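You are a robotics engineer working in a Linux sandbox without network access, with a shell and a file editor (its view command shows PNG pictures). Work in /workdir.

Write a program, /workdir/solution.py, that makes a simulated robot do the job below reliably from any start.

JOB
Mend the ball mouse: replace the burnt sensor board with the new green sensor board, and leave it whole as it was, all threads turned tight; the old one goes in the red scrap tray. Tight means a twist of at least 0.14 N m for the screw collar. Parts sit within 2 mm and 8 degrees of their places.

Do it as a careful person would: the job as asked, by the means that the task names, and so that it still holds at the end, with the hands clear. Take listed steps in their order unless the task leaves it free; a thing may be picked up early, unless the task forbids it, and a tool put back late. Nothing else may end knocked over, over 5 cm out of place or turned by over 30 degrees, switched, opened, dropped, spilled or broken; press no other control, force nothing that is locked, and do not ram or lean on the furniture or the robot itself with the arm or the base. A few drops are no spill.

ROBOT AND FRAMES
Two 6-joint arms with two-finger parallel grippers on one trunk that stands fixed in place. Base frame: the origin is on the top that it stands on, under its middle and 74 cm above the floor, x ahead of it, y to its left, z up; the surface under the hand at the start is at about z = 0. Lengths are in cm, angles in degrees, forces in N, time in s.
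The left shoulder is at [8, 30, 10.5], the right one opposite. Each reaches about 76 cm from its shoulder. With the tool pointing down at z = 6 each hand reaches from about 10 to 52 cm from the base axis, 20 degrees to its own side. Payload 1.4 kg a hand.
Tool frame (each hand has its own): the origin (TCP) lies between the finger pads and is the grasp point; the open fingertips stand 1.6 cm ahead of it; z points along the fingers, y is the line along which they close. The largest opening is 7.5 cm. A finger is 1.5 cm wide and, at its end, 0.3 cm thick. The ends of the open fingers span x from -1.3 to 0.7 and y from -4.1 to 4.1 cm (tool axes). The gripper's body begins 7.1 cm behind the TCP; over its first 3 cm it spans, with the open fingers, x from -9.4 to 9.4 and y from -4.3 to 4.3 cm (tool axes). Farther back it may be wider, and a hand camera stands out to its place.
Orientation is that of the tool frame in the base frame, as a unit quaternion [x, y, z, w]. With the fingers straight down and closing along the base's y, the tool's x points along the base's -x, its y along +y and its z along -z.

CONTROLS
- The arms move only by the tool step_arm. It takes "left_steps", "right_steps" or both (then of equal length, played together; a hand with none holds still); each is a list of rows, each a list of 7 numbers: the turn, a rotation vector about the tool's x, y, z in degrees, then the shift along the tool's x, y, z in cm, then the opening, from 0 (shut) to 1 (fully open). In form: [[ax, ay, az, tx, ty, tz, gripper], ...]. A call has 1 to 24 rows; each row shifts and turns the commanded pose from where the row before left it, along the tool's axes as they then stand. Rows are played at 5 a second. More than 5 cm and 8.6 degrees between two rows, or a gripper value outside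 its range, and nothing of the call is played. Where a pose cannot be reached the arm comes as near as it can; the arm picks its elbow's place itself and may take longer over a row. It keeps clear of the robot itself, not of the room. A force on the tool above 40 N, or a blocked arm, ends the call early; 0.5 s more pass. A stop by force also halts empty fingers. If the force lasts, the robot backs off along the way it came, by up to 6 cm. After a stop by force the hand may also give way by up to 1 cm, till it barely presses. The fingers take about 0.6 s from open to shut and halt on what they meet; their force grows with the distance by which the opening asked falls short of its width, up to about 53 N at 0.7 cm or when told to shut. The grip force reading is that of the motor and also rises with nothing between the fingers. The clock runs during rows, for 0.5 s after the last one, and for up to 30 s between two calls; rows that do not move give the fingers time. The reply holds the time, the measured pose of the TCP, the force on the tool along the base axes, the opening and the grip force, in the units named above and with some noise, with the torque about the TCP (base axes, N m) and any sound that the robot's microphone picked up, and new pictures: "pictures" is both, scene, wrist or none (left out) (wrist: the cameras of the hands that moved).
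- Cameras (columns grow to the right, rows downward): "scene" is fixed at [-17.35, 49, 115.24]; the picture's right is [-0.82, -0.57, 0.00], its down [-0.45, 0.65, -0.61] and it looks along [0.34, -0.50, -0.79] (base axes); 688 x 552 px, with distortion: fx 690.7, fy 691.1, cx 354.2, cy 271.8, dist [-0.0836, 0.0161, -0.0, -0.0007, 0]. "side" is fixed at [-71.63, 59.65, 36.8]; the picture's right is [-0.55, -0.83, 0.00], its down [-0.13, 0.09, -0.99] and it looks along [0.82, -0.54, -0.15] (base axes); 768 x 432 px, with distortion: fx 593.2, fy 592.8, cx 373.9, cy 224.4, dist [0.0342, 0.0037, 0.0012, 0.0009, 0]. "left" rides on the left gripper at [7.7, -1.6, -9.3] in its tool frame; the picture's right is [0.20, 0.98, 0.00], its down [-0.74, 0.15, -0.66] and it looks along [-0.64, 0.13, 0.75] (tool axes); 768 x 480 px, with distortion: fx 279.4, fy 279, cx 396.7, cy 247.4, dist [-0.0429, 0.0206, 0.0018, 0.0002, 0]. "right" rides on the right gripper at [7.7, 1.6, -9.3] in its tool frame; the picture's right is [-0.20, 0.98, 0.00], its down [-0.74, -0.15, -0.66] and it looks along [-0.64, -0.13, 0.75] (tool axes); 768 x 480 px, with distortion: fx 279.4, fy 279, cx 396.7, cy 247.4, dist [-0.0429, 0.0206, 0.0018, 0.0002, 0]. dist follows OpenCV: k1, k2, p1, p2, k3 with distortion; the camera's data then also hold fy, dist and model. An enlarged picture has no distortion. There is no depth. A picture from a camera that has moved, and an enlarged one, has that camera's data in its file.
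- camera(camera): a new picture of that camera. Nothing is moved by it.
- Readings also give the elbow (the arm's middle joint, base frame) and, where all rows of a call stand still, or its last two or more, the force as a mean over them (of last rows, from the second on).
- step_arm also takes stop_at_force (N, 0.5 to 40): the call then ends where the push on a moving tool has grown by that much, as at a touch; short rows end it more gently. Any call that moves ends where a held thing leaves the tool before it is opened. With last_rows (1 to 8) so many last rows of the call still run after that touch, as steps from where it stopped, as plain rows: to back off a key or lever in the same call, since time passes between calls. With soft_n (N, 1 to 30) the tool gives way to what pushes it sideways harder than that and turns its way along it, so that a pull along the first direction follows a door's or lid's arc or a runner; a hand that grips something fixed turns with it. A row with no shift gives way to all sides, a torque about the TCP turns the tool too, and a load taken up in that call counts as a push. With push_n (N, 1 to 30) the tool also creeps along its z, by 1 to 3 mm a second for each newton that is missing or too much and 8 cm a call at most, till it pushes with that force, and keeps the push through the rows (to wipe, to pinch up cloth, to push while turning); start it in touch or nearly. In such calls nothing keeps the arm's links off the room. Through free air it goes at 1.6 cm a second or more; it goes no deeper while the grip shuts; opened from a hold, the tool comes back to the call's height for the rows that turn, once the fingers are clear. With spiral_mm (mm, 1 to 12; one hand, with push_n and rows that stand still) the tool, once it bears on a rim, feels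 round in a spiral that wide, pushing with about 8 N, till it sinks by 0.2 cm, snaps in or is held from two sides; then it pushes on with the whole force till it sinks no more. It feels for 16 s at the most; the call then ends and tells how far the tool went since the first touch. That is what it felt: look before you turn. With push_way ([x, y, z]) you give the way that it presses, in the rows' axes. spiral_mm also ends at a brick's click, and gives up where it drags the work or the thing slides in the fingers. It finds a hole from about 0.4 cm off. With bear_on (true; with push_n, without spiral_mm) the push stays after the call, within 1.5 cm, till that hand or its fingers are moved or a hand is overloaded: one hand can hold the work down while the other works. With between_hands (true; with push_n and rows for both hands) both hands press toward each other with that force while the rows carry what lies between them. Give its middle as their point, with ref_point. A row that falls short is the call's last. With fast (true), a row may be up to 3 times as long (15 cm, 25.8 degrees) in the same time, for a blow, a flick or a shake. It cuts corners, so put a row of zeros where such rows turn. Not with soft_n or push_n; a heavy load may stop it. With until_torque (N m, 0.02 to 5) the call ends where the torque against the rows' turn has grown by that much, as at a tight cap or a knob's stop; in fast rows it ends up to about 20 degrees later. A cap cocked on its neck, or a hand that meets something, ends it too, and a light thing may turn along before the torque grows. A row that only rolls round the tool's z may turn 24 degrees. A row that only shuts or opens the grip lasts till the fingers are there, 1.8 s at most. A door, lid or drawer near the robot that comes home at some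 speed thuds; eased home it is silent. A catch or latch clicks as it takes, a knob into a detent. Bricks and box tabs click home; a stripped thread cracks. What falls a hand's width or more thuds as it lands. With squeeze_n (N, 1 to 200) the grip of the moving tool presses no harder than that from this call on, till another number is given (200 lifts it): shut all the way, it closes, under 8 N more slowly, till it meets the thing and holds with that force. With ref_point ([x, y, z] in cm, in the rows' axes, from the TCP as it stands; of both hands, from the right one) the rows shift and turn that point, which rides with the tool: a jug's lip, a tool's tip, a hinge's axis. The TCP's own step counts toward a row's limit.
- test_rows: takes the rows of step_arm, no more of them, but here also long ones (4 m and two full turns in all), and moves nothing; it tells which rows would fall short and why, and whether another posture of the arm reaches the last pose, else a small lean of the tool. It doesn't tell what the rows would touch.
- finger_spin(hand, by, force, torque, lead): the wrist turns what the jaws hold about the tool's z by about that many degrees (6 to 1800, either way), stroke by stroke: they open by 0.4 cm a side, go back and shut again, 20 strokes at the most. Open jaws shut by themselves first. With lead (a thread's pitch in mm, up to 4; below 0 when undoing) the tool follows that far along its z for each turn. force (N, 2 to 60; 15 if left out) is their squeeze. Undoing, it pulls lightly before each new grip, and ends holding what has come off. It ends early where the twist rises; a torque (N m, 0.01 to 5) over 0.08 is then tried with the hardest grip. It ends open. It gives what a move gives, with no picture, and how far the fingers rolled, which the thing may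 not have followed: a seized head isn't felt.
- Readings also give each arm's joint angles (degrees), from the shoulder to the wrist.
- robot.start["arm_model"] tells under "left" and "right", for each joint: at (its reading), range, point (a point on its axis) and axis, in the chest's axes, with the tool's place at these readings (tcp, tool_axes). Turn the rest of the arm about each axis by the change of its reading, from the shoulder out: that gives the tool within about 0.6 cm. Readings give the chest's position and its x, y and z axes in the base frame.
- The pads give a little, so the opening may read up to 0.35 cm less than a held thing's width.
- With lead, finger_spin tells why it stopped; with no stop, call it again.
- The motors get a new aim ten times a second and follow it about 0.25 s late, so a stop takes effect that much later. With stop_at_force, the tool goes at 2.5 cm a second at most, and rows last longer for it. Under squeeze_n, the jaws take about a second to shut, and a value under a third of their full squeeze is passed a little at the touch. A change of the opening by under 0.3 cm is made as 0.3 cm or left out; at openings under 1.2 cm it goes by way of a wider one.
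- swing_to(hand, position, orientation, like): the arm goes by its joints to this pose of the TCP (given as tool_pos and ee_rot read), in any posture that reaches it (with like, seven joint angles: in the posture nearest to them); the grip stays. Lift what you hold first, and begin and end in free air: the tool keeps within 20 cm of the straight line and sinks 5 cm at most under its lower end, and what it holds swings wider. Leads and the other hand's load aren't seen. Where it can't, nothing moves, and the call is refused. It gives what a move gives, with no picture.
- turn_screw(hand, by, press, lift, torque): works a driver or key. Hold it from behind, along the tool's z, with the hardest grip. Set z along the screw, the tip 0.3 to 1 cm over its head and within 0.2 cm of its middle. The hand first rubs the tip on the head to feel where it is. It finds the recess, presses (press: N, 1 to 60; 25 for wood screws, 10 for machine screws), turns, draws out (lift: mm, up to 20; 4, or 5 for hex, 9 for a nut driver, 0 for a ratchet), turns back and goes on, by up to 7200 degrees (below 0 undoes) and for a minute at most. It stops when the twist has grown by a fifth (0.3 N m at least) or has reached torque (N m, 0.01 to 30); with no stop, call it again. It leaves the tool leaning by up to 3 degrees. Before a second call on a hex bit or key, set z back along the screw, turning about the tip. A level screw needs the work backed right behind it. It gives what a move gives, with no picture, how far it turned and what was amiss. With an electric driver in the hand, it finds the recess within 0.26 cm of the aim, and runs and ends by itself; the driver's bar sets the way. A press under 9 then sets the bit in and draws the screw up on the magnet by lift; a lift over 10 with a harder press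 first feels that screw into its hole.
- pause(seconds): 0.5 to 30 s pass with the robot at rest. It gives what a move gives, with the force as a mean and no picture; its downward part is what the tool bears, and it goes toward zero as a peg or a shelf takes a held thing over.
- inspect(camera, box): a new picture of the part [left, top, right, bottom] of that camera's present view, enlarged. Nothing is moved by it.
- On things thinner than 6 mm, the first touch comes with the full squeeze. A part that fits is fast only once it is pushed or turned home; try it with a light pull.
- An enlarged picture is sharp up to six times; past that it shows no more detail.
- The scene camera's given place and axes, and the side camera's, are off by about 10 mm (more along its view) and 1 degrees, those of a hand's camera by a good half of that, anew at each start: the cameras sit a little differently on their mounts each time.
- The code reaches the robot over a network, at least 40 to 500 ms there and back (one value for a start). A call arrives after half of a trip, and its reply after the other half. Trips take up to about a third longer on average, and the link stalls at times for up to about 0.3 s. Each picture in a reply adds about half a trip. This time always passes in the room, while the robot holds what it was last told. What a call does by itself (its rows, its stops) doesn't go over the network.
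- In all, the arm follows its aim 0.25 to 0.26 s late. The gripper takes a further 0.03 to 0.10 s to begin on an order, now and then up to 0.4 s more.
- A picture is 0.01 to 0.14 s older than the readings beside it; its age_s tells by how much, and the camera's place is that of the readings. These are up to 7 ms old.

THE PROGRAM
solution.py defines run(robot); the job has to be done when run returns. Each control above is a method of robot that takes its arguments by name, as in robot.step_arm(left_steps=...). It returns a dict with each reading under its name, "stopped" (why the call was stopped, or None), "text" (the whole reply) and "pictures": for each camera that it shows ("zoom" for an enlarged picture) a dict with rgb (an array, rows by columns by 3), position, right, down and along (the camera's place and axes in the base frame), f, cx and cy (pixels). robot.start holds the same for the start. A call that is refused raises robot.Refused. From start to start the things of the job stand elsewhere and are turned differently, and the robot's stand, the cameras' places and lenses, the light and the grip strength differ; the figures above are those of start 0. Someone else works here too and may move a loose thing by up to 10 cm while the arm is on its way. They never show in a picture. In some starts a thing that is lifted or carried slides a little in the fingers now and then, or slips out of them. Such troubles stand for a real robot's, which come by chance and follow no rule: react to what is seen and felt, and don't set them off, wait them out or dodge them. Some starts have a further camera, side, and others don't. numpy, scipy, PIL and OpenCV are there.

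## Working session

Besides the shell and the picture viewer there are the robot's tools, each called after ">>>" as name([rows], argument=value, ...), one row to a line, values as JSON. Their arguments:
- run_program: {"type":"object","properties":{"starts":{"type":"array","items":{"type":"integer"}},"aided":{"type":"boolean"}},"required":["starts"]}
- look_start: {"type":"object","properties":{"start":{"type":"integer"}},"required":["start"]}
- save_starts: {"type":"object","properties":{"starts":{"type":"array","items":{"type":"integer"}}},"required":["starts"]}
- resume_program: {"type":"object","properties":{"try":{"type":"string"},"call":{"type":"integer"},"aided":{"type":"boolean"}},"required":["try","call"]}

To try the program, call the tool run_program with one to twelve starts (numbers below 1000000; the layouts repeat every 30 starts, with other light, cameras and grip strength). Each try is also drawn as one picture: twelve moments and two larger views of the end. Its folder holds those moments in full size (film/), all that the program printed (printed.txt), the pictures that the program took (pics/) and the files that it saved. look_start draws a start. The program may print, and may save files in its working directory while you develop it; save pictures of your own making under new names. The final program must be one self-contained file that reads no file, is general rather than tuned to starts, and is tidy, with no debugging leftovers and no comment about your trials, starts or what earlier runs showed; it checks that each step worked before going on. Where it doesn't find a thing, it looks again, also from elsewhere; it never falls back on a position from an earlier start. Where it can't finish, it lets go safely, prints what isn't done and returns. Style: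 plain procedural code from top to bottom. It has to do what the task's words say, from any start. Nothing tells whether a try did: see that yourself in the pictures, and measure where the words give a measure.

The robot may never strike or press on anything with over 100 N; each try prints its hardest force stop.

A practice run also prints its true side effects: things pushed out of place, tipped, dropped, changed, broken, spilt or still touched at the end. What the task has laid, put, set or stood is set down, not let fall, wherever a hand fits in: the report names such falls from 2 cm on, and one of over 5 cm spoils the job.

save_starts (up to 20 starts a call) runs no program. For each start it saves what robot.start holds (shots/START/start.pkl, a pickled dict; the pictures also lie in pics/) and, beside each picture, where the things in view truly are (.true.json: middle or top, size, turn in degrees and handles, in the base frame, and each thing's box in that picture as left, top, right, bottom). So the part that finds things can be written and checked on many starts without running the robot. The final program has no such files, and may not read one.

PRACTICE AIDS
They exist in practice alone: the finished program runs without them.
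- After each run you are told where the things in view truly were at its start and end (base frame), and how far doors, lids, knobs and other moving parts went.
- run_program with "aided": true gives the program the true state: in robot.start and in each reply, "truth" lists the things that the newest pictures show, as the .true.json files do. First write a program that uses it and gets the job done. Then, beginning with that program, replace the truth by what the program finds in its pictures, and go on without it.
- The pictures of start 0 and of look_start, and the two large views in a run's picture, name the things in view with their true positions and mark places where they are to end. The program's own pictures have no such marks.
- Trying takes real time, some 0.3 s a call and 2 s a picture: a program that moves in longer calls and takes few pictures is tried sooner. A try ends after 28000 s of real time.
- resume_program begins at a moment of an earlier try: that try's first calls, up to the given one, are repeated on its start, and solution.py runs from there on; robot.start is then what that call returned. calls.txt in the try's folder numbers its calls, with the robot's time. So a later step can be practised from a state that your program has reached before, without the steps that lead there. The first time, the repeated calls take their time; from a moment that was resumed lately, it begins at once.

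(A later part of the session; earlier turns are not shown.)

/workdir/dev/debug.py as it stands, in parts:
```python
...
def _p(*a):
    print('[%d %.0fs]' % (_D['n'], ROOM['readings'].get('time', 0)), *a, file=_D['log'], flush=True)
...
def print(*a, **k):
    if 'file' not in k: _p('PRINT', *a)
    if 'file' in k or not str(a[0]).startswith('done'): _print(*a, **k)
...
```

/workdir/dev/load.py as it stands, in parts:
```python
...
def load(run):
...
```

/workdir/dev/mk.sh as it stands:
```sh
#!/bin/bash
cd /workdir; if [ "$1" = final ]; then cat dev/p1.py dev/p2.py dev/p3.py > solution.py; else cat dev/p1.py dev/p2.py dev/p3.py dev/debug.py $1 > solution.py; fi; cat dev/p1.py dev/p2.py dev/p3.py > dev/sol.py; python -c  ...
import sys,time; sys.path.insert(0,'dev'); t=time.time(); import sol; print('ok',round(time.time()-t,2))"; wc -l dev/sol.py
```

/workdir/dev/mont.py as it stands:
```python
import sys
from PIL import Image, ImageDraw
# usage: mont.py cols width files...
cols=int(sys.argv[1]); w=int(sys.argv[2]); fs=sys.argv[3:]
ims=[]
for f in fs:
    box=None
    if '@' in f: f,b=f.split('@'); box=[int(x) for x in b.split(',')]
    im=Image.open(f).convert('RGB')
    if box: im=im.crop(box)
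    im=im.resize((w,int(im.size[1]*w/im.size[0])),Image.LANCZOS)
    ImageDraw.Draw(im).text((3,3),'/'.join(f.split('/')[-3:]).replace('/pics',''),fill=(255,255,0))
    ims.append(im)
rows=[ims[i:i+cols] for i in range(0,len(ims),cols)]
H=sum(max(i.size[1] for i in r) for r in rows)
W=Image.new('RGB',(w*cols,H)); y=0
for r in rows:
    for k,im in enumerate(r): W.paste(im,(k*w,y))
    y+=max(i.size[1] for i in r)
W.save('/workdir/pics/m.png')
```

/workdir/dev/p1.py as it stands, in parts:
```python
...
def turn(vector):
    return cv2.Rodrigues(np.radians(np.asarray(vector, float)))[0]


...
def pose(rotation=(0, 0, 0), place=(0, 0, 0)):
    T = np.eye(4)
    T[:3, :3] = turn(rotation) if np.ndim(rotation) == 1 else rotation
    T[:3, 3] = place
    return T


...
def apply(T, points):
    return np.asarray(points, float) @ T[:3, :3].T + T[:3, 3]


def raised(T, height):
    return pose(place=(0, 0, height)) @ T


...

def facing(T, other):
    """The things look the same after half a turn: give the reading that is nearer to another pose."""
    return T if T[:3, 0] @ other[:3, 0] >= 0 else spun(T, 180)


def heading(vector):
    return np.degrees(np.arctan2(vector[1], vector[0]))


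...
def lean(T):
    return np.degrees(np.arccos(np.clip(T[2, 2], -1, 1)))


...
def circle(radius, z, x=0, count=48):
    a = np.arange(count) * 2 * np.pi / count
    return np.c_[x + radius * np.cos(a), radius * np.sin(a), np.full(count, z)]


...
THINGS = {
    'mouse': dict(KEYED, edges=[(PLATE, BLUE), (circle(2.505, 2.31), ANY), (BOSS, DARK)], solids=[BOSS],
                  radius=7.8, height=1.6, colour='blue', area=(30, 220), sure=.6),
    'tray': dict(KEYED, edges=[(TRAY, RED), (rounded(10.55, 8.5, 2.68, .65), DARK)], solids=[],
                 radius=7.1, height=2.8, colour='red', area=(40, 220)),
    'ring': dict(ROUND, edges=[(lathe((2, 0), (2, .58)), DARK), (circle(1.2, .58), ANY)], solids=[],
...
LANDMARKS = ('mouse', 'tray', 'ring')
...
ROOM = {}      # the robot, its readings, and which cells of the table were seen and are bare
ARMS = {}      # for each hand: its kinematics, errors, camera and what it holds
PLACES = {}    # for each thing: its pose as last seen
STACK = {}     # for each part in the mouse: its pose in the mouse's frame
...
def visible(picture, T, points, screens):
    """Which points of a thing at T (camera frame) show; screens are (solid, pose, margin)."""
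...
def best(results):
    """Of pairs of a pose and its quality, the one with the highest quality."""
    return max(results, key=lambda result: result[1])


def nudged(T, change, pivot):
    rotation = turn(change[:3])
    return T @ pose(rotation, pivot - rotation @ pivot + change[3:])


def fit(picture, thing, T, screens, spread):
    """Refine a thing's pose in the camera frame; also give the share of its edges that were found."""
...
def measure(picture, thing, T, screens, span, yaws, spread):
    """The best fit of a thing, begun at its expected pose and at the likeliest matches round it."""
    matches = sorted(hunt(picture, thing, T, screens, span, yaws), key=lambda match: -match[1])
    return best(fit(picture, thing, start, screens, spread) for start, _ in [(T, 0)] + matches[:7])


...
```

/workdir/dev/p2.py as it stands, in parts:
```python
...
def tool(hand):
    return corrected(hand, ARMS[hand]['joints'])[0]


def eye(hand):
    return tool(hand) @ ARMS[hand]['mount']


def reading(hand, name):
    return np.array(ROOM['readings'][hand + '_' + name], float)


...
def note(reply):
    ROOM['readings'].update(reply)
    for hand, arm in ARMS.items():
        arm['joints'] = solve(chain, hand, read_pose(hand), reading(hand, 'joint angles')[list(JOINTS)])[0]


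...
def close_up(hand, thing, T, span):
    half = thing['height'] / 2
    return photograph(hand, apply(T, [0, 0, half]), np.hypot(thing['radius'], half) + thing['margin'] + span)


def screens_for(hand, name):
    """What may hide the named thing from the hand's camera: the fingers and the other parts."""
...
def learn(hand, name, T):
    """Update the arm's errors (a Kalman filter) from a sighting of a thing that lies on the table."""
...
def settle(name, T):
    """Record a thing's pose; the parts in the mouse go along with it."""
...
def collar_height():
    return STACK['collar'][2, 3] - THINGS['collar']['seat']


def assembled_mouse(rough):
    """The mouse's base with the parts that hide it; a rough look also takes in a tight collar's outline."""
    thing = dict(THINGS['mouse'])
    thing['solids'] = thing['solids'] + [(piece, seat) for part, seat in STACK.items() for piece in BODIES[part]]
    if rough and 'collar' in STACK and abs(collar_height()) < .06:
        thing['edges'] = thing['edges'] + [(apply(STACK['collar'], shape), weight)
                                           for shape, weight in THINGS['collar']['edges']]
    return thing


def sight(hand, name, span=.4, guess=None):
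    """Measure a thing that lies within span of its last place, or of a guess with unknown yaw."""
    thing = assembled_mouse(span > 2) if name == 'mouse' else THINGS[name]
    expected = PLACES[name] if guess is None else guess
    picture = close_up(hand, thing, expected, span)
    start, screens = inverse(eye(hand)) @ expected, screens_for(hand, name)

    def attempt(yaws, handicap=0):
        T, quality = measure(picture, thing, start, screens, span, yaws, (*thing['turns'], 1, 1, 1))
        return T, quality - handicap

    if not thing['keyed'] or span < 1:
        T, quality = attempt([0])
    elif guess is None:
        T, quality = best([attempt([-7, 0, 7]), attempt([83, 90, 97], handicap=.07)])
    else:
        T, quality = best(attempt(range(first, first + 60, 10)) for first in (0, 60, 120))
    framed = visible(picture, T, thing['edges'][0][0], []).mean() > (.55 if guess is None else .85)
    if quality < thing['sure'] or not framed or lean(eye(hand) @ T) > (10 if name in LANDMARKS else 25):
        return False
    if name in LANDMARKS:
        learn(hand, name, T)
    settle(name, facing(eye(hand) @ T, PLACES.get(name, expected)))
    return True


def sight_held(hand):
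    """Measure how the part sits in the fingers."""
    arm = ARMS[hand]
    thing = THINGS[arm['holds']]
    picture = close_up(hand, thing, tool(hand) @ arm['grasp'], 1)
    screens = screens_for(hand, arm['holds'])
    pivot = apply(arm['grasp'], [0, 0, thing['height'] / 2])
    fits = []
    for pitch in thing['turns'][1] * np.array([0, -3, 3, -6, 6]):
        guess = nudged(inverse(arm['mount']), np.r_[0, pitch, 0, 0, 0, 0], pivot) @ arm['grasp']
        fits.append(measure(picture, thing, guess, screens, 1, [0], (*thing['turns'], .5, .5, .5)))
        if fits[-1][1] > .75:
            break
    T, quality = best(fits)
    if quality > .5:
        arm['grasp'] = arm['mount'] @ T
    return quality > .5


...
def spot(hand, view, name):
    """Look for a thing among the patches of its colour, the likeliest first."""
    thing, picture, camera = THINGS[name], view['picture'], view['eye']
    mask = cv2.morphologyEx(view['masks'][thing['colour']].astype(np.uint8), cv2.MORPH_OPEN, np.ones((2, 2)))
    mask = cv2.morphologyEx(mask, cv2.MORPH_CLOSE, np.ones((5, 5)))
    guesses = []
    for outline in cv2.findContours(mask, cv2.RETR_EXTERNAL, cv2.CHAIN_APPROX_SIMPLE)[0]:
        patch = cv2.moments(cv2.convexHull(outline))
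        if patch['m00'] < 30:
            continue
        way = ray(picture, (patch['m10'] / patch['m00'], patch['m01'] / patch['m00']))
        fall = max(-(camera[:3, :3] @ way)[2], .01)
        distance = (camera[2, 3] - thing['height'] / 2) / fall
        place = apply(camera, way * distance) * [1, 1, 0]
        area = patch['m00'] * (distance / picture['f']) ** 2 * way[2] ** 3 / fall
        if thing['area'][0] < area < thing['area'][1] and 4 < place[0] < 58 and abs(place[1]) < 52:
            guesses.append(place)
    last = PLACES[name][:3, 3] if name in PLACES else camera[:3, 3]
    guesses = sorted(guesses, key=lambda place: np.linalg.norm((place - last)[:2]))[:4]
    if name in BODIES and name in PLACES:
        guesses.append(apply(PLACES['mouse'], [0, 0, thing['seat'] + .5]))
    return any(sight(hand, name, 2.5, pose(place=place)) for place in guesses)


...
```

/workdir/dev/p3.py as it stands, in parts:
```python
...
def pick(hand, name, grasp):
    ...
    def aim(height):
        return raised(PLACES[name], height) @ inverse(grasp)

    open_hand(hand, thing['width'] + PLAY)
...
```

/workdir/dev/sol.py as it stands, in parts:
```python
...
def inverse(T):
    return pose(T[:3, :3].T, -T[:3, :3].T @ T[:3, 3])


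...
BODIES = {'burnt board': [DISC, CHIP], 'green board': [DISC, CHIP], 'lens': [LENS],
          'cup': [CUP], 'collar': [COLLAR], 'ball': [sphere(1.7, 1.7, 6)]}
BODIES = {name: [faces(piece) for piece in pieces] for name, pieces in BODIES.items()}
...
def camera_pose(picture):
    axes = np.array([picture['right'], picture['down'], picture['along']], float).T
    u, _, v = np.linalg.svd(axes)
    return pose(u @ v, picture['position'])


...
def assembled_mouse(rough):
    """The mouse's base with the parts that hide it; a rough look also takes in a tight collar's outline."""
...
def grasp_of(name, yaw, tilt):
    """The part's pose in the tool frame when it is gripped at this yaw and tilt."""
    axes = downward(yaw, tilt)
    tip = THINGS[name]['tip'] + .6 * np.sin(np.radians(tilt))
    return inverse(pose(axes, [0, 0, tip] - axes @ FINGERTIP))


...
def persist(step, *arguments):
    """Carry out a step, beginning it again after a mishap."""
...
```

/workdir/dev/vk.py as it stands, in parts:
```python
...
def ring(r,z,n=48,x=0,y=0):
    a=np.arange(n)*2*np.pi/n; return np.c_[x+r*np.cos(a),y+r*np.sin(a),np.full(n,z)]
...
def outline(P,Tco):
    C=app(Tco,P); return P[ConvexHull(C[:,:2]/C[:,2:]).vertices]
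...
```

View /workdir/pics/m.png

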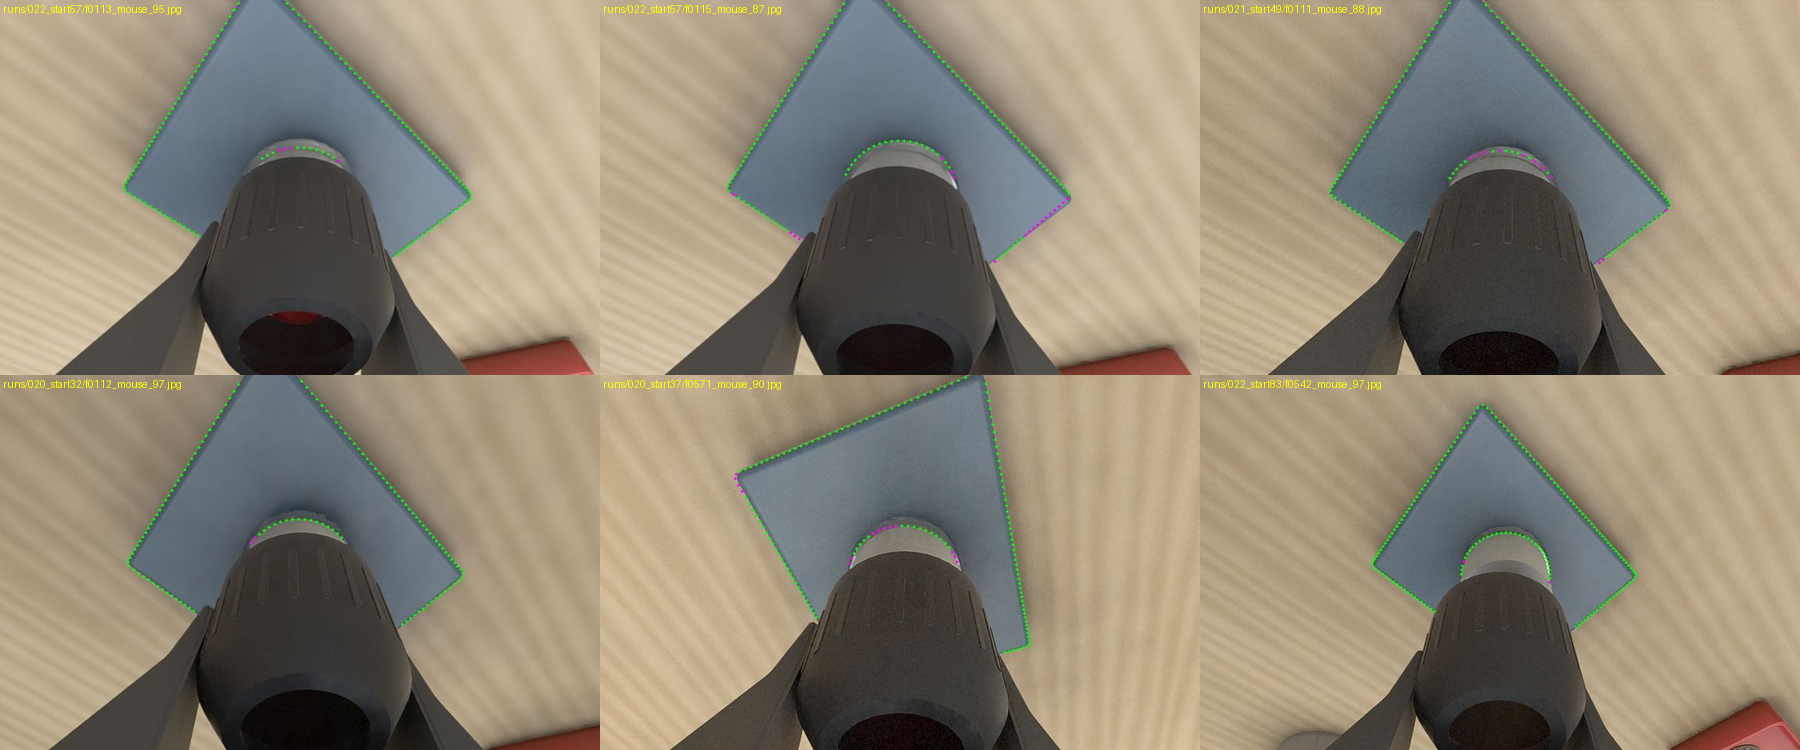

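```bash
cd /workdir; nproc; cat > dev/replay.py <<'E'
from load import *
import sol as S, re, os
def mouse_sights(run):
    """every mouse sight of a run with its context rebuilt"""
    F=load(run); d=glob.glob('/workdir/runs/%s*/'%run)[0]
    holds=None; ctx={}
    for l in open(d+'dbg.txt'):
        n=int(re.match(r'\[(\d+)',l)[1]) if l.startswith('[') else None
        m=re.match(r'\[\d+ \d+s\] held ([a-z ]+) (True|False)',l)
        if m: holds=m[1]
        if '] let go' in l: holds=None
        m=re.match(r'\[\d+ \d+s\] sight (\w+) mouse ([\d.]+) (True|False)',l)
        if m: ctx[n]=(m[1],float(m[2]),holds)
    out=[]; held=None; seen=set()
    for f in F:
        if f['name']!='mouse':
            if f['name'] in S.BODIES and f['q']>.5: held=(f['name'],f['T1'])
            continue
        if f['n'] in seen or f['n'] not in ctx or 'mouse' not in f['places']: continue
        seen.add(f['n']); hand,span,holds=ctx[f['n']]
        M=f['places']['mouse']; eye=M@S.inverse(f['T0'])
        stack={n:S.inverse(M)@T for n,T in f['places'].items() if n in S.BODIES and n!=holds and np.hypot(*(S.inverse(M)@T)[:2,3])<1}
        scr=list(f['screens'])
        for n,T in f['places'].items():
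            if n in S.BODIES and n not in stack and n!=holds: scr+=[(p,S.inverse(eye)@T,-.03) for p in S.BODIES[n]]
        if holds and held and held[0]==holds: scr+=[(p,held[1],.12) for p in S.BODIES[holds]]
        out.append(dict(f,hand=hand,span=span,holds=holds,eye=eye,stack=stack,scr=scr,run=run))
    return out
def ang(a,b): return np.degrees(np.arccos(np.clip(a@b,-1,1)))
E
cat > dev/t24.py <<'E'
from replay import *
rows=[]
for d in sorted(glob.glob('/workdir/runs/02[0-2]_*')):
    run=os.path.basename(d)
    if run in('021_start57','022_start71'): continue
    for f in mouse_sights(run):
        z=(f['eye']@f['T1'])[:3,2]
        rows.append((run,f['n'],f['span'],f['holds'],tuple(f['stack']),f['q'],ang(z,np.array([0,0,1.]))))
import collections
G=collections.defaultdict(list)
for r in rows:
    if r[1]>45: G[(r[2]>1,r[3] or '-', 'collar' in r[4])].append(r[6])
for k,v in sorted(G.items()): print(k,len(v),np.percentile(v,[50,90,99,100]))
E
cd dev; time python t24.py
```

```text
2
(False, '-', False) 460 [0.13 0.39 0.84 2.85]
(False, '-', True) 773 [0.15 0.47 1.39 2.36]
(False, 'ball', False) 127 [0.15 0.32 0.5  0.57]
(False, 'burnt board', False) 96 [0.06 0.14 0.25 0.29]
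(False, 'collar', False) 739 [0.19 0.92 6.66 9.47]
(False, 'cup', False) 472 [0.1  0.24 0.38 0.41]
(False, 'green board', False) 228 [0.05 0.15 0.34 0.44]
(False, 'lens', False) 379 [0.06 0.12 0.26 0.34]
(True, '-', False) 128 [0.34 1.35 2.83 2.89]
(True, '-', True) 63 [0.21 0.45 1.34 2.2 ]
(True, 'ball', False) 31 [0.29 0.54 1.51 1.76]
(True, 'collar', False) 31 [0.26 0.8  2.45 2.79]
(True, 'cup', False) 31 [0.21 0.44 0.48 0.48]
(True, 'green board', False) 31 [0.18 0.51 0.85 0.87]
(True, 'lens', False) 31 [0.09 0.16 0.28 0.31]
real	0m8.234s
user	0m6.695s
sys	0m0.182s
```

```bash
cd /workdir; python dev/mont.py 3 600 runs/022_start67/f0368_green*.jpg runs/022_start67/f0369_green*.jpg runs/022_start67/f0372_green*.jpg runs/022_start67/f0376_green*.jpg runs/022_start67/f0380_green*.jpg runs/022_start67/f0384_green*.jpg; cp pics/m.png pics/m2.png
```

```text
(no output)
```

View /workdir/pics/m2.png

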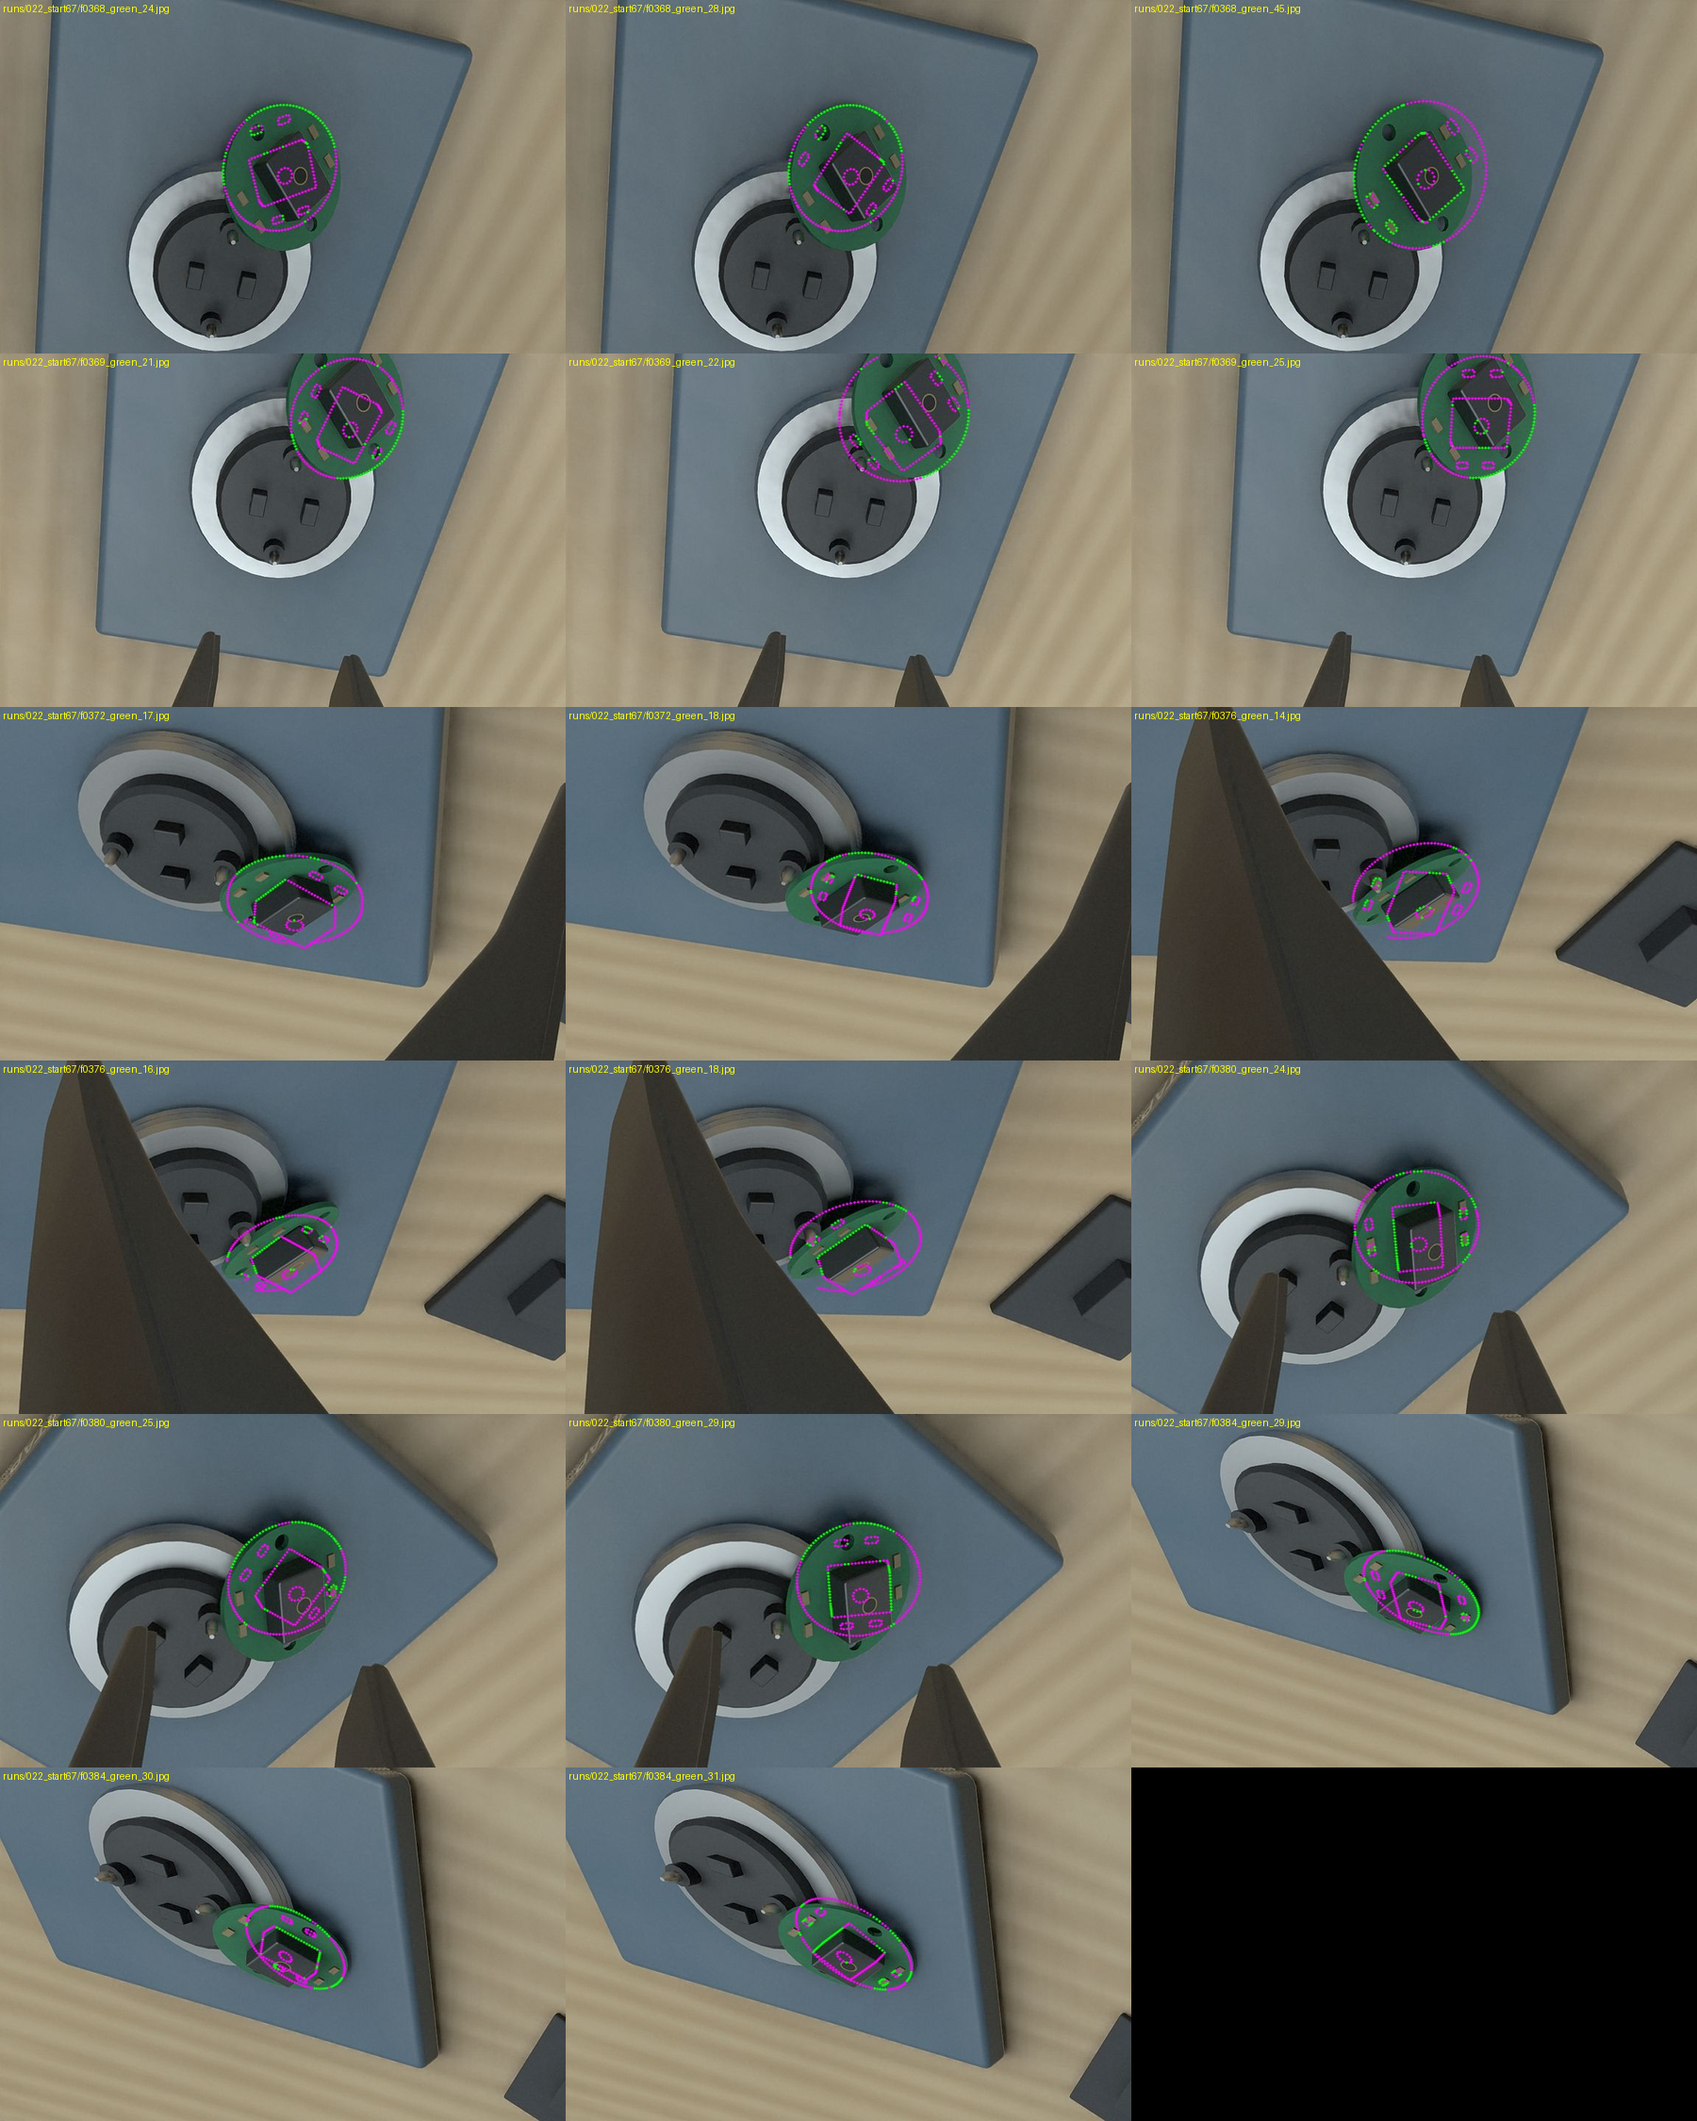

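```bash
cd /workdir; for d in runs/01[4-9]_* runs/02*; do s=$(grep -hE 'once more|stopped:' $d/printed.txt 2>/dev/null | sort | uniq -c | tr '\n' ';' | cut -c1-200); [ -n "$s" ] && echo "$(basename $d) $s"; done; ls runs | wc -l; grep -B8 -A14 'slipped out' runs/022_start83/dbg.txt | cut -c1-150
```

```text
017_start34       1 once more: the mouse was not at its place;
017_start50       1 once more: the collar was not at its place;
020_start42       1 once more: the ring was not at its place;
021_start57       2 once more: the left hand met something;      6 once more: the place for the collar is taken;      1 stopped: a step failed again and again; not done: take the collar off, put the ball on its r
022_start67       1 once more: the green board slipped out;      1 stopped: the green board is not to be found; not done: fit the green board, fit the lens, fit the cup, put the ball back, screw the collar tight;
022_start71       2 once more: the collar does not go in;      1 once more: the mouse was not where it was expected;      1 stopped: the mouse is not to be found; not done: screw the collar tight;
022_start83       1 once more: the burnt board slipped out;
55
[300 299s] held burnt board True q 0.96 [ 0.12 -0.    2.29] up [0.03 0.52] gap 1.1
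[301 299s] sight right mouse 0.4 True q 1.00 [26.76  1.55 -0.02] yaw -89.8 lean 0.0
[304 301s] sight right mouse 0.4 True q 1.00 [26.75  1.54  0.01] yaw -89.7 lean 0.0
[304 301s]   offset [-0.08  0.07  0.59] F [ 0.3 -1.2 -0.7]
[305 301s] sight right mouse 0.4 True q 1.00 [26.76  1.53  0.  ] yaw -89.7 lean 0.0
[307 302s] held burnt board True q 1.00 [ 0.12 -0.    2.29] up [0.03 0.53] gap 1.1
[309 304s] STOPPED stopped in row 15 (right hand): the held thing left the tool; the commanded pose is now the measured one
[309 304s] TEXT ['stopped in row 15 (right hand): the held thing left the tool; the commanded pose is now the measured one']
[309 307s] PRINT once more: the burnt board slipped out
[310 308s] let go [ 29.33 -17.25   7.53] yaw 162.1 lean 1.0
[313 309s] sight right burnt board 2.5 True q 0.99 [ 29.47 -15.98  -0.09] yaw 171.7 lean 0.2
[313 309s] SEARCHED burnt board [ 29.47 -15.98  -0.09] yaw 171.7 lean 0.2 False
[313 309s] GRASP burnt board tray right tilt 0 yaw -8
[315 313s] travel right [ 29.65 -15.96   6.69] goal [ 29.58 -15.99   5.38]
[316 313s] sight right burnt board 2.5 True q 1.00 [ 29.46 -15.95  -0.13] yaw 171.9 lean 0.4
[318 316s] sight right burnt board 0.6 True q 1.00 [ 29.48 -15.85  -0.09] yaw 171.8 lean 0.3
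[321 317s] sight right burnt board 0.4 True q 1.00 [ 29.49 -15.88  -0.12] yaw 171.8 lean 0.3
[322 319s] shut 1.14 16.3 F [3.1 1.9 0.9]
[323 319s] held burnt board True q 1.00 [-0.02  0.01  1.92] up [ 0.06 -0.25] gap 1.14
[325 320s] held burnt board True q 1.00 [-0.02  0.    1.92] up [0.08 0.16] gap 1.14
[327 323s] travel right [ 27.65 -26.56   7.59] goal [ 27.48 -26.6    7.52]
[328 323s] sight right tray 2.5 True q 0.89 [ 28.09 -26.51   0.05] yaw -90.5 lean 0.1
[331 326s] sight right tray 0.6 True q 0.88 [ 28.12 -26.51   0.03] yaw -90.9 lean 0.5
```

```bash
cd /workdir/dev; cat > t25.py <<'E'
# collar held over the mouse: variants of the mouse fit; the engaged collar's foot should be on the mouse's axis
from replay import *
from multiprocessing import Pool
def level(T): return S.pose((0,0,S.heading(T[:,0])),T[:3,3])
def job(run):
    res=[]; F=load(run); ms=[f for f in mouse_sights(run) if f['holds']=='collar']
    last=-99
    for f in ms:
        if f['n']-last>30: ref=f; cam0=S.camera_pose(f['meta'])   # tilt carried on from the first view by the readings alone
        last=f['n']
        up=S.camera_pose(f['meta'])[:3,:3].T@cam0[:3,:3]@ref['eye'][2,:3]
        z=f['T0'][:3,2]; ax=np.cross(z,up); T0=f['T0'].copy(); T0[:3,:3]=S.turn(np.degrees(ax))@T0[:3,:3]
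        held=f['scr'][-1][1]; p=pic(f)
        S.STACK.clear(); S.STACK.update(f['stack']); th=S.assembled_mouse(False)
        bare=dict(th,edges=th['edges'][:1])
        row=[run,f['n']]
        for t,T,s in((None,f['T1'],0),(th,T0,3),(th,T0,.5),(th,T0,.2),(bare,T0,3),(bare,T0,.5),(bare,T0,.2)):
            if t: T,q=S.fit(p,t,T,f['scr'],(s,s,6,1,1,1))
            else: q=f['q']
            o=(S.inverse(T)@held)[:3,3]
            row.append((np.hypot(*o[:2]),o[2],ang(T[:3,2],up),q))
        res.append(row)
    return res
if __name__=='__main__':
    runs=[os.path.basename(d) for d in sorted(glob.glob('/workdir/runs/02[0-2]_*')) if '021_start57' not in d]
    R=sum(Pool(2).map(job,runs),[]); pickle.dump(R,open('/tmp/r25.pkl','wb'))
    A=np.array([r[2:] for r in R]); eng=A[:,3,1]<5.2
    for i,n in enumerate('recorded ring3 ring.5 ring.2 bare3 bare.5 bare.2'.split()):
        print('%9s'%n,'off',np.percentile(A[eng,i,0],[50,90,99,100]),'tilt',np.percentile(A[:,i,2],[50,90,99,100]),'q',np.percentile(A[:,i,3],[0,1,10,50]))
E
time python t25.py
```

```text
 recorded off [0.07 0.2  0.28 0.54] tilt [ 0.34  9.27  9.71 12.33] q [0.25 0.68 0.75 0.99]
    ring3 off [0.07 0.19 0.3  0.64] tilt [ 0.32  0.88  7.03 12.87] q [0.08 0.85 0.95 0.99]
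   ring.5 off [0.07 0.19 0.27 0.3 ] tilt [0.21 0.38 0.67 1.51] q [0.07 0.87 0.95 0.99]
   ring.2 off [0.07 0.19 0.26 0.3 ] tilt [0.1  0.2  0.27 0.3 ] q [0.06 0.86 0.94 0.99]
    bare3 off [0.07 0.19 0.27 0.3 ] tilt [0.25 0.43 0.63 9.14] q [0.01 0.83 1.   1.  ]
   bare.5 off [0.07 0.19 0.27 0.3 ] tilt [0.12 0.27 0.37 0.72] q [0.02 0.83 1.   1.  ]
   bare.2 off [0.07 0.19 0.26 0.3 ] tilt [0.07 0.18 0.25 0.3 ] q [0.02 0.83 1.   1.  ]
real	1m6.020s
user	1m58.601s
sys	0m2.162s
```

```bash
cd /workdir/dev; cat > t26.py <<'E'
from replay import *
import time
F=load('022_start67'); seen=set()
th=S.THINGS['green board']
for f in F:
    if f['name']!='green board' or f['n'] not in (368,372,376,380,384,388) or f['n'] in seen: continue
    seen.add(f['n']); p=pic(f); t=time.time()
    piv=np.array([0,0,th['height']/2]); R=[]
    T0=f['T0'].copy(); m=S.apply(T0,piv); T0[:3,3]-=m/np.linalg.norm(m)*1.57/(-(T0[:3,2]@m)/np.linalg.norm(m))
    for tilt,n in((25,6),(50,10)):
        for a in np.arange(n)*360/n:
            st=S.nudged(T0,np.r_[tilt*np.cos(np.radians(a)),tilt*np.sin(np.radians(a)),0,0,0,0],piv)
            T,q=S.measure(p,th,st,f['screens'],1.8,range(0,180,20),(12,12,12,1,1,1))
            R.append((q,tilt,a,ang(T[:3,2],T0[:3,2])))
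    print(f['n'],'%.1fs'%(time.time()-t),' | '.join('%.2f %d/%d lean %.0f'%r for r in sorted(R)[::-1][:6]))
E
python t26.py
```

```text
368 9.2s 0.92 50/180 lean 32 | 0.92 50/144 lean 32 | 0.92 25/180 lean 32 | 0.92 25/120 lean 32 | 0.91 50/108 lean 32 | 0.91 25/60 lean 32
372 6.5s 0.79 50/144 lean 32 | 0.78 25/180 lean 32 | 0.78 25/120 lean 32 | 0.76 50/180 lean 32 | 0.43 50/108 lean 32 | 0.25 25/240 lean 25
376 6.4s 0.75 25/180 lean 32 | 0.73 25/120 lean 32 | 0.40 50/144 lean 50 | 0.36 50/180 lean 45 | 0.27 50/108 lean 51 | 0.25 25/60 lean 28
380 7.0s 0.91 50/144 lean 32 | 0.91 25/120 lean 32 | 0.91 50/180 lean 32 | 0.91 50/108 lean 32 | 0.91 25/180 lean 32 | 0.73 25/60 lean 32
384 6.8s 0.90 50/180 lean 31 | 0.90 50/144 lean 31 | 0.90 50/108 lean 31 | 0.90 25/240 lean 31 | 0.90 25/180 lean 31 | 0.90 25/120 lean 31
388 6.8s 0.79 25/120 lean 32 | 0.78 25/180 lean 32 | 0.36 50/144 lean 46 | 0.25 50/108 lean 37 | 0.24 50/180 lean 36 | 0.21 25/300 lean 23
```

```bash
cd /workdir/dev; cp p1.py /tmp/p1_022.py; cp p2.py /tmp/p2_022.py; cp p3.py /tmp/p3_022.py; python - <<'E'
import re
def sub(f,a,b):
    s=open(f).read(); assert s.count(a)==1,(f,a,s.count(a)); open(f,'w').write(s.replace(a,b))
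sub('p1.py','''def facing(T, other):''','''def level(T):
    return pose((0, 0, heading(T[:, 0])), T[:3, 3])


def facing(T, other):''')
sub('p2.py','''    """The mouse's base with the parts that hide it; a rough look also takes in a tight collar's outline."""
    thing = dict(THINGS['mouse'])
    thing['solids'] = thing['solids'] + [(piece, seat) for part, seat in STACK.items() for piece in BODIES[part]]
    if rough and 'collar' in STACK and abs(collar_height()) < .06:
''','''    """The mouse's base with the parts that hide it; a rough look also takes in a tight collar's outline."""
    thing = dict(THINGS['mouse'], turns=(3, 3, 6) if rough else (1, 1, 6))
    thing['solids'] = thing['solids'] + [(piece, seat) for part, seat in STACK.items() for piece in BODIES[part]]
    if 'cup' in STACK:
        thing['edges'] = thing['edges'][:1]
    if rough and 'collar' in STACK and abs(collar_height()) < .06:
''')
s=open('p2.py').read()
a=s.index('def sight(hand'); b=s.index('def sight_held')
s=s[:a]+'''def sight(hand, name, span=.4, guess=None):
    """Measure a thing that lies within span of its last place, or of a guess with unknown yaw."""
    thing = assembled_mouse(span > 1.5) if name == 'mouse' else THINGS[name]
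    expected = PLACES[name] if guess is None else guess
    expected = level(expected) if name in LANDMARKS else expected
    picture, screens = close_up(hand, thing, expected, span), screens_for(hand, name)

    def attempt(yaws, handicap=0, tilt=(0, 0, 0), freedom=1):
        start = nudged(inverse(eye(hand)) @ expected, np.r_[tilt, 0, 0, 0], [0, 0, thing['height'] / 2])
        spread = np.r_[np.multiply(thing['turns'], freedom), 1, 1, 1]
        T, quality = measure(picture, thing, start, screens, span, yaws if thing['keyed'] else [0], spread)
        return T, quality - handicap

    if not thing['keyed'] or span < 1:
        T, quality = attempt([0])
    elif guess is None:
        T, quality = best([attempt([-7, 0, 7]), attempt([83, 90, 97], handicap=.07)])
    else:
        T, quality = best(attempt(range(first, first + 60, 10)) for first in (0, 60, 120))
    may_lean = guess is not None and name in PLACES and name not in (*LANDMARKS, 'ball')
    if may_lean and quality < .75:
        leaning = [attempt(range(0, 180, 20), .13, tilt, (4, 4, 2)) for tilt in [(0, 0, 0), *circle(35, 0, count=6)]]
        T, quality = best([(T, quality)] + leaning)
    framed = visible(picture, T, thing['edges'][0][0], []).mean() > (.55 if guess is None else .85)
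    if quality < thing['sure'] or not framed or lean(eye(hand) @ T) > (12 if name in LANDMARKS else 60):
        return False
    if name in LANDMARKS:
        learn(hand, name, T)
    settle(name, facing(eye(hand) @ T, PLACES.get(name, expected)))
    return True


'''+s[b:]
open('p2.py','w').write(s)
sub('p2.py','''        distance = (camera[2, 3] - thing['height'] / 2) / fall
        place = apply(camera, way * distance) * [1, 1, 0]
        area''','''        for floor in (THINGS['mouse']['height'], 0):
            distance = (camera[2, 3] - floor - thing['height'] / 2) / fall
            place = apply(camera, way * distance) - [0, 0, thing['height'] / 2]
            if fallen and (np.abs(apply(inverse(PLACES['mouse']), place)[:2]) < [6.5, 5.5]).all():
                break
        area''')
sub('p2.py','''    guesses = []
    for outline''','''    fallen = name in BODIES and name in PLACES
    guesses = []
    for outline''')
sub('p2.py','''    if name in BODIES and name in PLACES:
        guesses.append''','''    if fallen:
        guesses.append''')
sub('p3.py','''        return raised(PLACES[name], height) @ inverse(grasp)
''','''        return PLACES[name] @ pose(place=(0, 0, height)) @ inverse(grasp)
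''')
E
cat > x3.py <<'E'

# practice only: let parts fall during a carry
import random as _rnd
_DROP = dict(left=None)
_swing0, _play0 = swing, play
def swing(hand, goal):
    name = ARMS[hand]['holds']
    if _DROP['left'] is None:
        _rnd.seed(int(reading('left', 'tool_pos')[0] * 1e4)); _DROP['left'] = {'burnt board': 1, 'green board': 2, 'lens': 2, 'cup': 1, 'collar': 0, 'ball': 0}
        _DROP['left'].update(globals().get('_PLAN', {}))
    _DROP['armed'] = name and _DROP['left'][name] > 0 and _rnd.random() < .75
    try: _swing0(hand, goal)
    finally: _DROP['armed'] = False
def play(hand, rows, **o):
    if _DROP.get('armed') and len(rows) >= 3 and np.linalg.norm(np.array(rows)[:, 3:5], axis=1).sum() > 3:
        name = ARMS[hand]['holds']; _DROP['left'][name] -= 1; _DROP['armed'] = False
        T = tool(hand); near = []
        for r in rows:
            T = T @ pose(r[:3], r[3:]); near.append(np.linalg.norm((T - PLACES['mouse'])[:2, 3]))
        ks = [i for i, d in enumerate(near) if d < 9] or list(range(len(rows)))
        k = _rnd.choice(ks); _p('DROPPING', name, 'row', k, 'of', len(rows), 'near %.1f' % near[k])
        g = (THINGS[name]['width'] + .7) / 7.5
        R = [[*map(float, r), 0] for r in rows[:k + 1]][-22:]
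        R[-1][6] = g
        if k >= 22: _play0(hand, rows[:k - 21])
        note(ROOM['robot'].step_arm(**{hand + '_steps': R + [[0] * 6 + [g]]}))
        ARMS[hand]['gap'] = 0.0
        note(ROOM['robot'].step_arm(**{hand + '_steps': [[0, 0, 0, 0, 0, -2, g], [0, 0, 0, 0, 0, -2, g]]}))
        return _play0(hand, [np.zeros(6)])
    return _play0(hand, rows, **o)
E
./mk.sh; cd /workdir; grep -n "" runs/022_start67/calls.txt | sed -n 362,368p | cut -c1-150; ls runs/022_start67/state* runs/022_start71/state*
```

```text
ok 0.51
1349 dev/sol.py
362:362 409.5 s inspect
363:363 411.0 s step_arm
364:364 413.4 s step_arm
365:365 414.6 s step_arm
366:366 416.1 s step_arm
367:367 416.4 s camera
368:368 416.8 s inspect
runs/022_start67/state0144_collar_table.pkl
runs/022_start67/state0193_ball_ring.pkl
runs/022_start67/state0238_cup_table.pkl
runs/022_start67/state0296_lens_table.pkl
runs/022_start67/state0339_burntboard_tray.pkl
runs/022_start71/state0152_collar_table.pkl
runs/022_start71/state0206_ball_ring.pkl
runs/022_start71/state0246_cup_table.pkl
runs/022_start71/state0303_lens_table.pkl
runs/022_start71/state0351_burntboard_tray.pkl
runs/022_start71/state0416_greenboard_mouse.pkl
runs/022_start71/state0479_lens_mouse.pkl
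runs/022_start71/state0536_cup_mouse.pkl
runs/022_start71/state0575_ball_mouse.pkl
```

```bash
cd /workdir; cat > dev/x4.py <<'E'

def restore(robot, path):
    a, p, s, r = _pk.load(open(path, 'rb'))
    ARMS.update(a); PLACES.update(p); STACK.update(s); ROOM.update(r); ROOM.update(robot=robot, readings={})
    note(robot.start)

def _run(robot):
    restore(robot, '/workdir/runs/022_start67/state0339_burntboard_tray.pkl')
    ARMS['left'].update(holds='green board', grasp=grasp_of('green board', 0, 0), gap=0.0, away=False)
    ARMS['right']['away'] = np.linalg.norm(tool('right')[:2, 3] - [25, -33]) < 2
    persist(transfer, 'green board', 'mouse')
E
dev/mk.sh dev/x4.py
```

```text
ok 0.45
1349 dev/sol.py
```

>>> resume_program(try="022_start67", call=364)

```text
start 67: the program ran to its end; ended at 470 s after 51 calls; force stops 0; side effects: none; picture: runs/023_start67/film.png
truly, at the start (base frame, cm): green sensor board middle [35.4, 22.7, 1.6], turned -114.0 degrees; red ball middle [30.8, 11.0, 6.7], turned -90.0 degrees; screw collar middle [30.8, 11.0, 4.6], turned -90.0 degrees; red scrap tray top [27.5, -13.2, 0.4], turned -113.0 degrees; sensor rest middle [35.4, 22.7, 0.6], turned -114.0 degrees; ball ring middle [28.8, 30.0, 0.3], turned -90.0 degrees; mouse base middle [30.8, 11.0, 1.9], turned -90.0 degrees; scrap tray middle [27.5, -13.2, 1.4], turned -113.0 degrees; leaflet middle [56.6, 4.1, 13.3], turned -85.0 degrees; volume knob middle [33.8, 64.5, 0.8], turned -90.0 degrees; thumb nut middle [40.8, 68.5, 0.6], turned -90.0 degrees
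truly, at the end (base frame, cm): green sensor board middle [30.8, 11.1, 3.7], turned -90.0 degrees; yellow lens middle [15.5, 14.1, 0.5], turned -150.0 degrees; bearing cup middle [34.8, 38.7, 1.9], turned -27.0 degrees; red ball middle [28.8, 30.0, 1.8], turned -62.0 degrees; screw collar middle [15.7, 4.0, 3.0], turned 8.0 degrees; burnt sensor board middle [27.4, -13.1, 0.8], turned -53.0 degrees; red scrap tray top [27.5, -13.2, 0.4], turned -113.0 degrees; mouse base middle [30.7, 11.0, 1.9], turned -90.0 degrees; sensor rest middle [35.4, 22.7, 0.6], turned -114.0 degrees; ball ring middle [28.8, 30.0, 0.3], turned -90.0 degrees; scrap tray middle [27.5, -13.2, 1.4], turned -113.0 degrees; leaflet middle [56.6, 4.1, 13.3], turned -85.0 degrees; black ball seat middle [26.3, -59.0, 1.1], turned -94.0 degrees; screw vial middle [16.8, -59.0, 2.0], turned -84.0 degrees
real time 62 cpu 13
```

```bash
cd /workdir; dev/mk.sh dev/x3.py
```

```text
ok 0.75
1349 dev/sol.py
```

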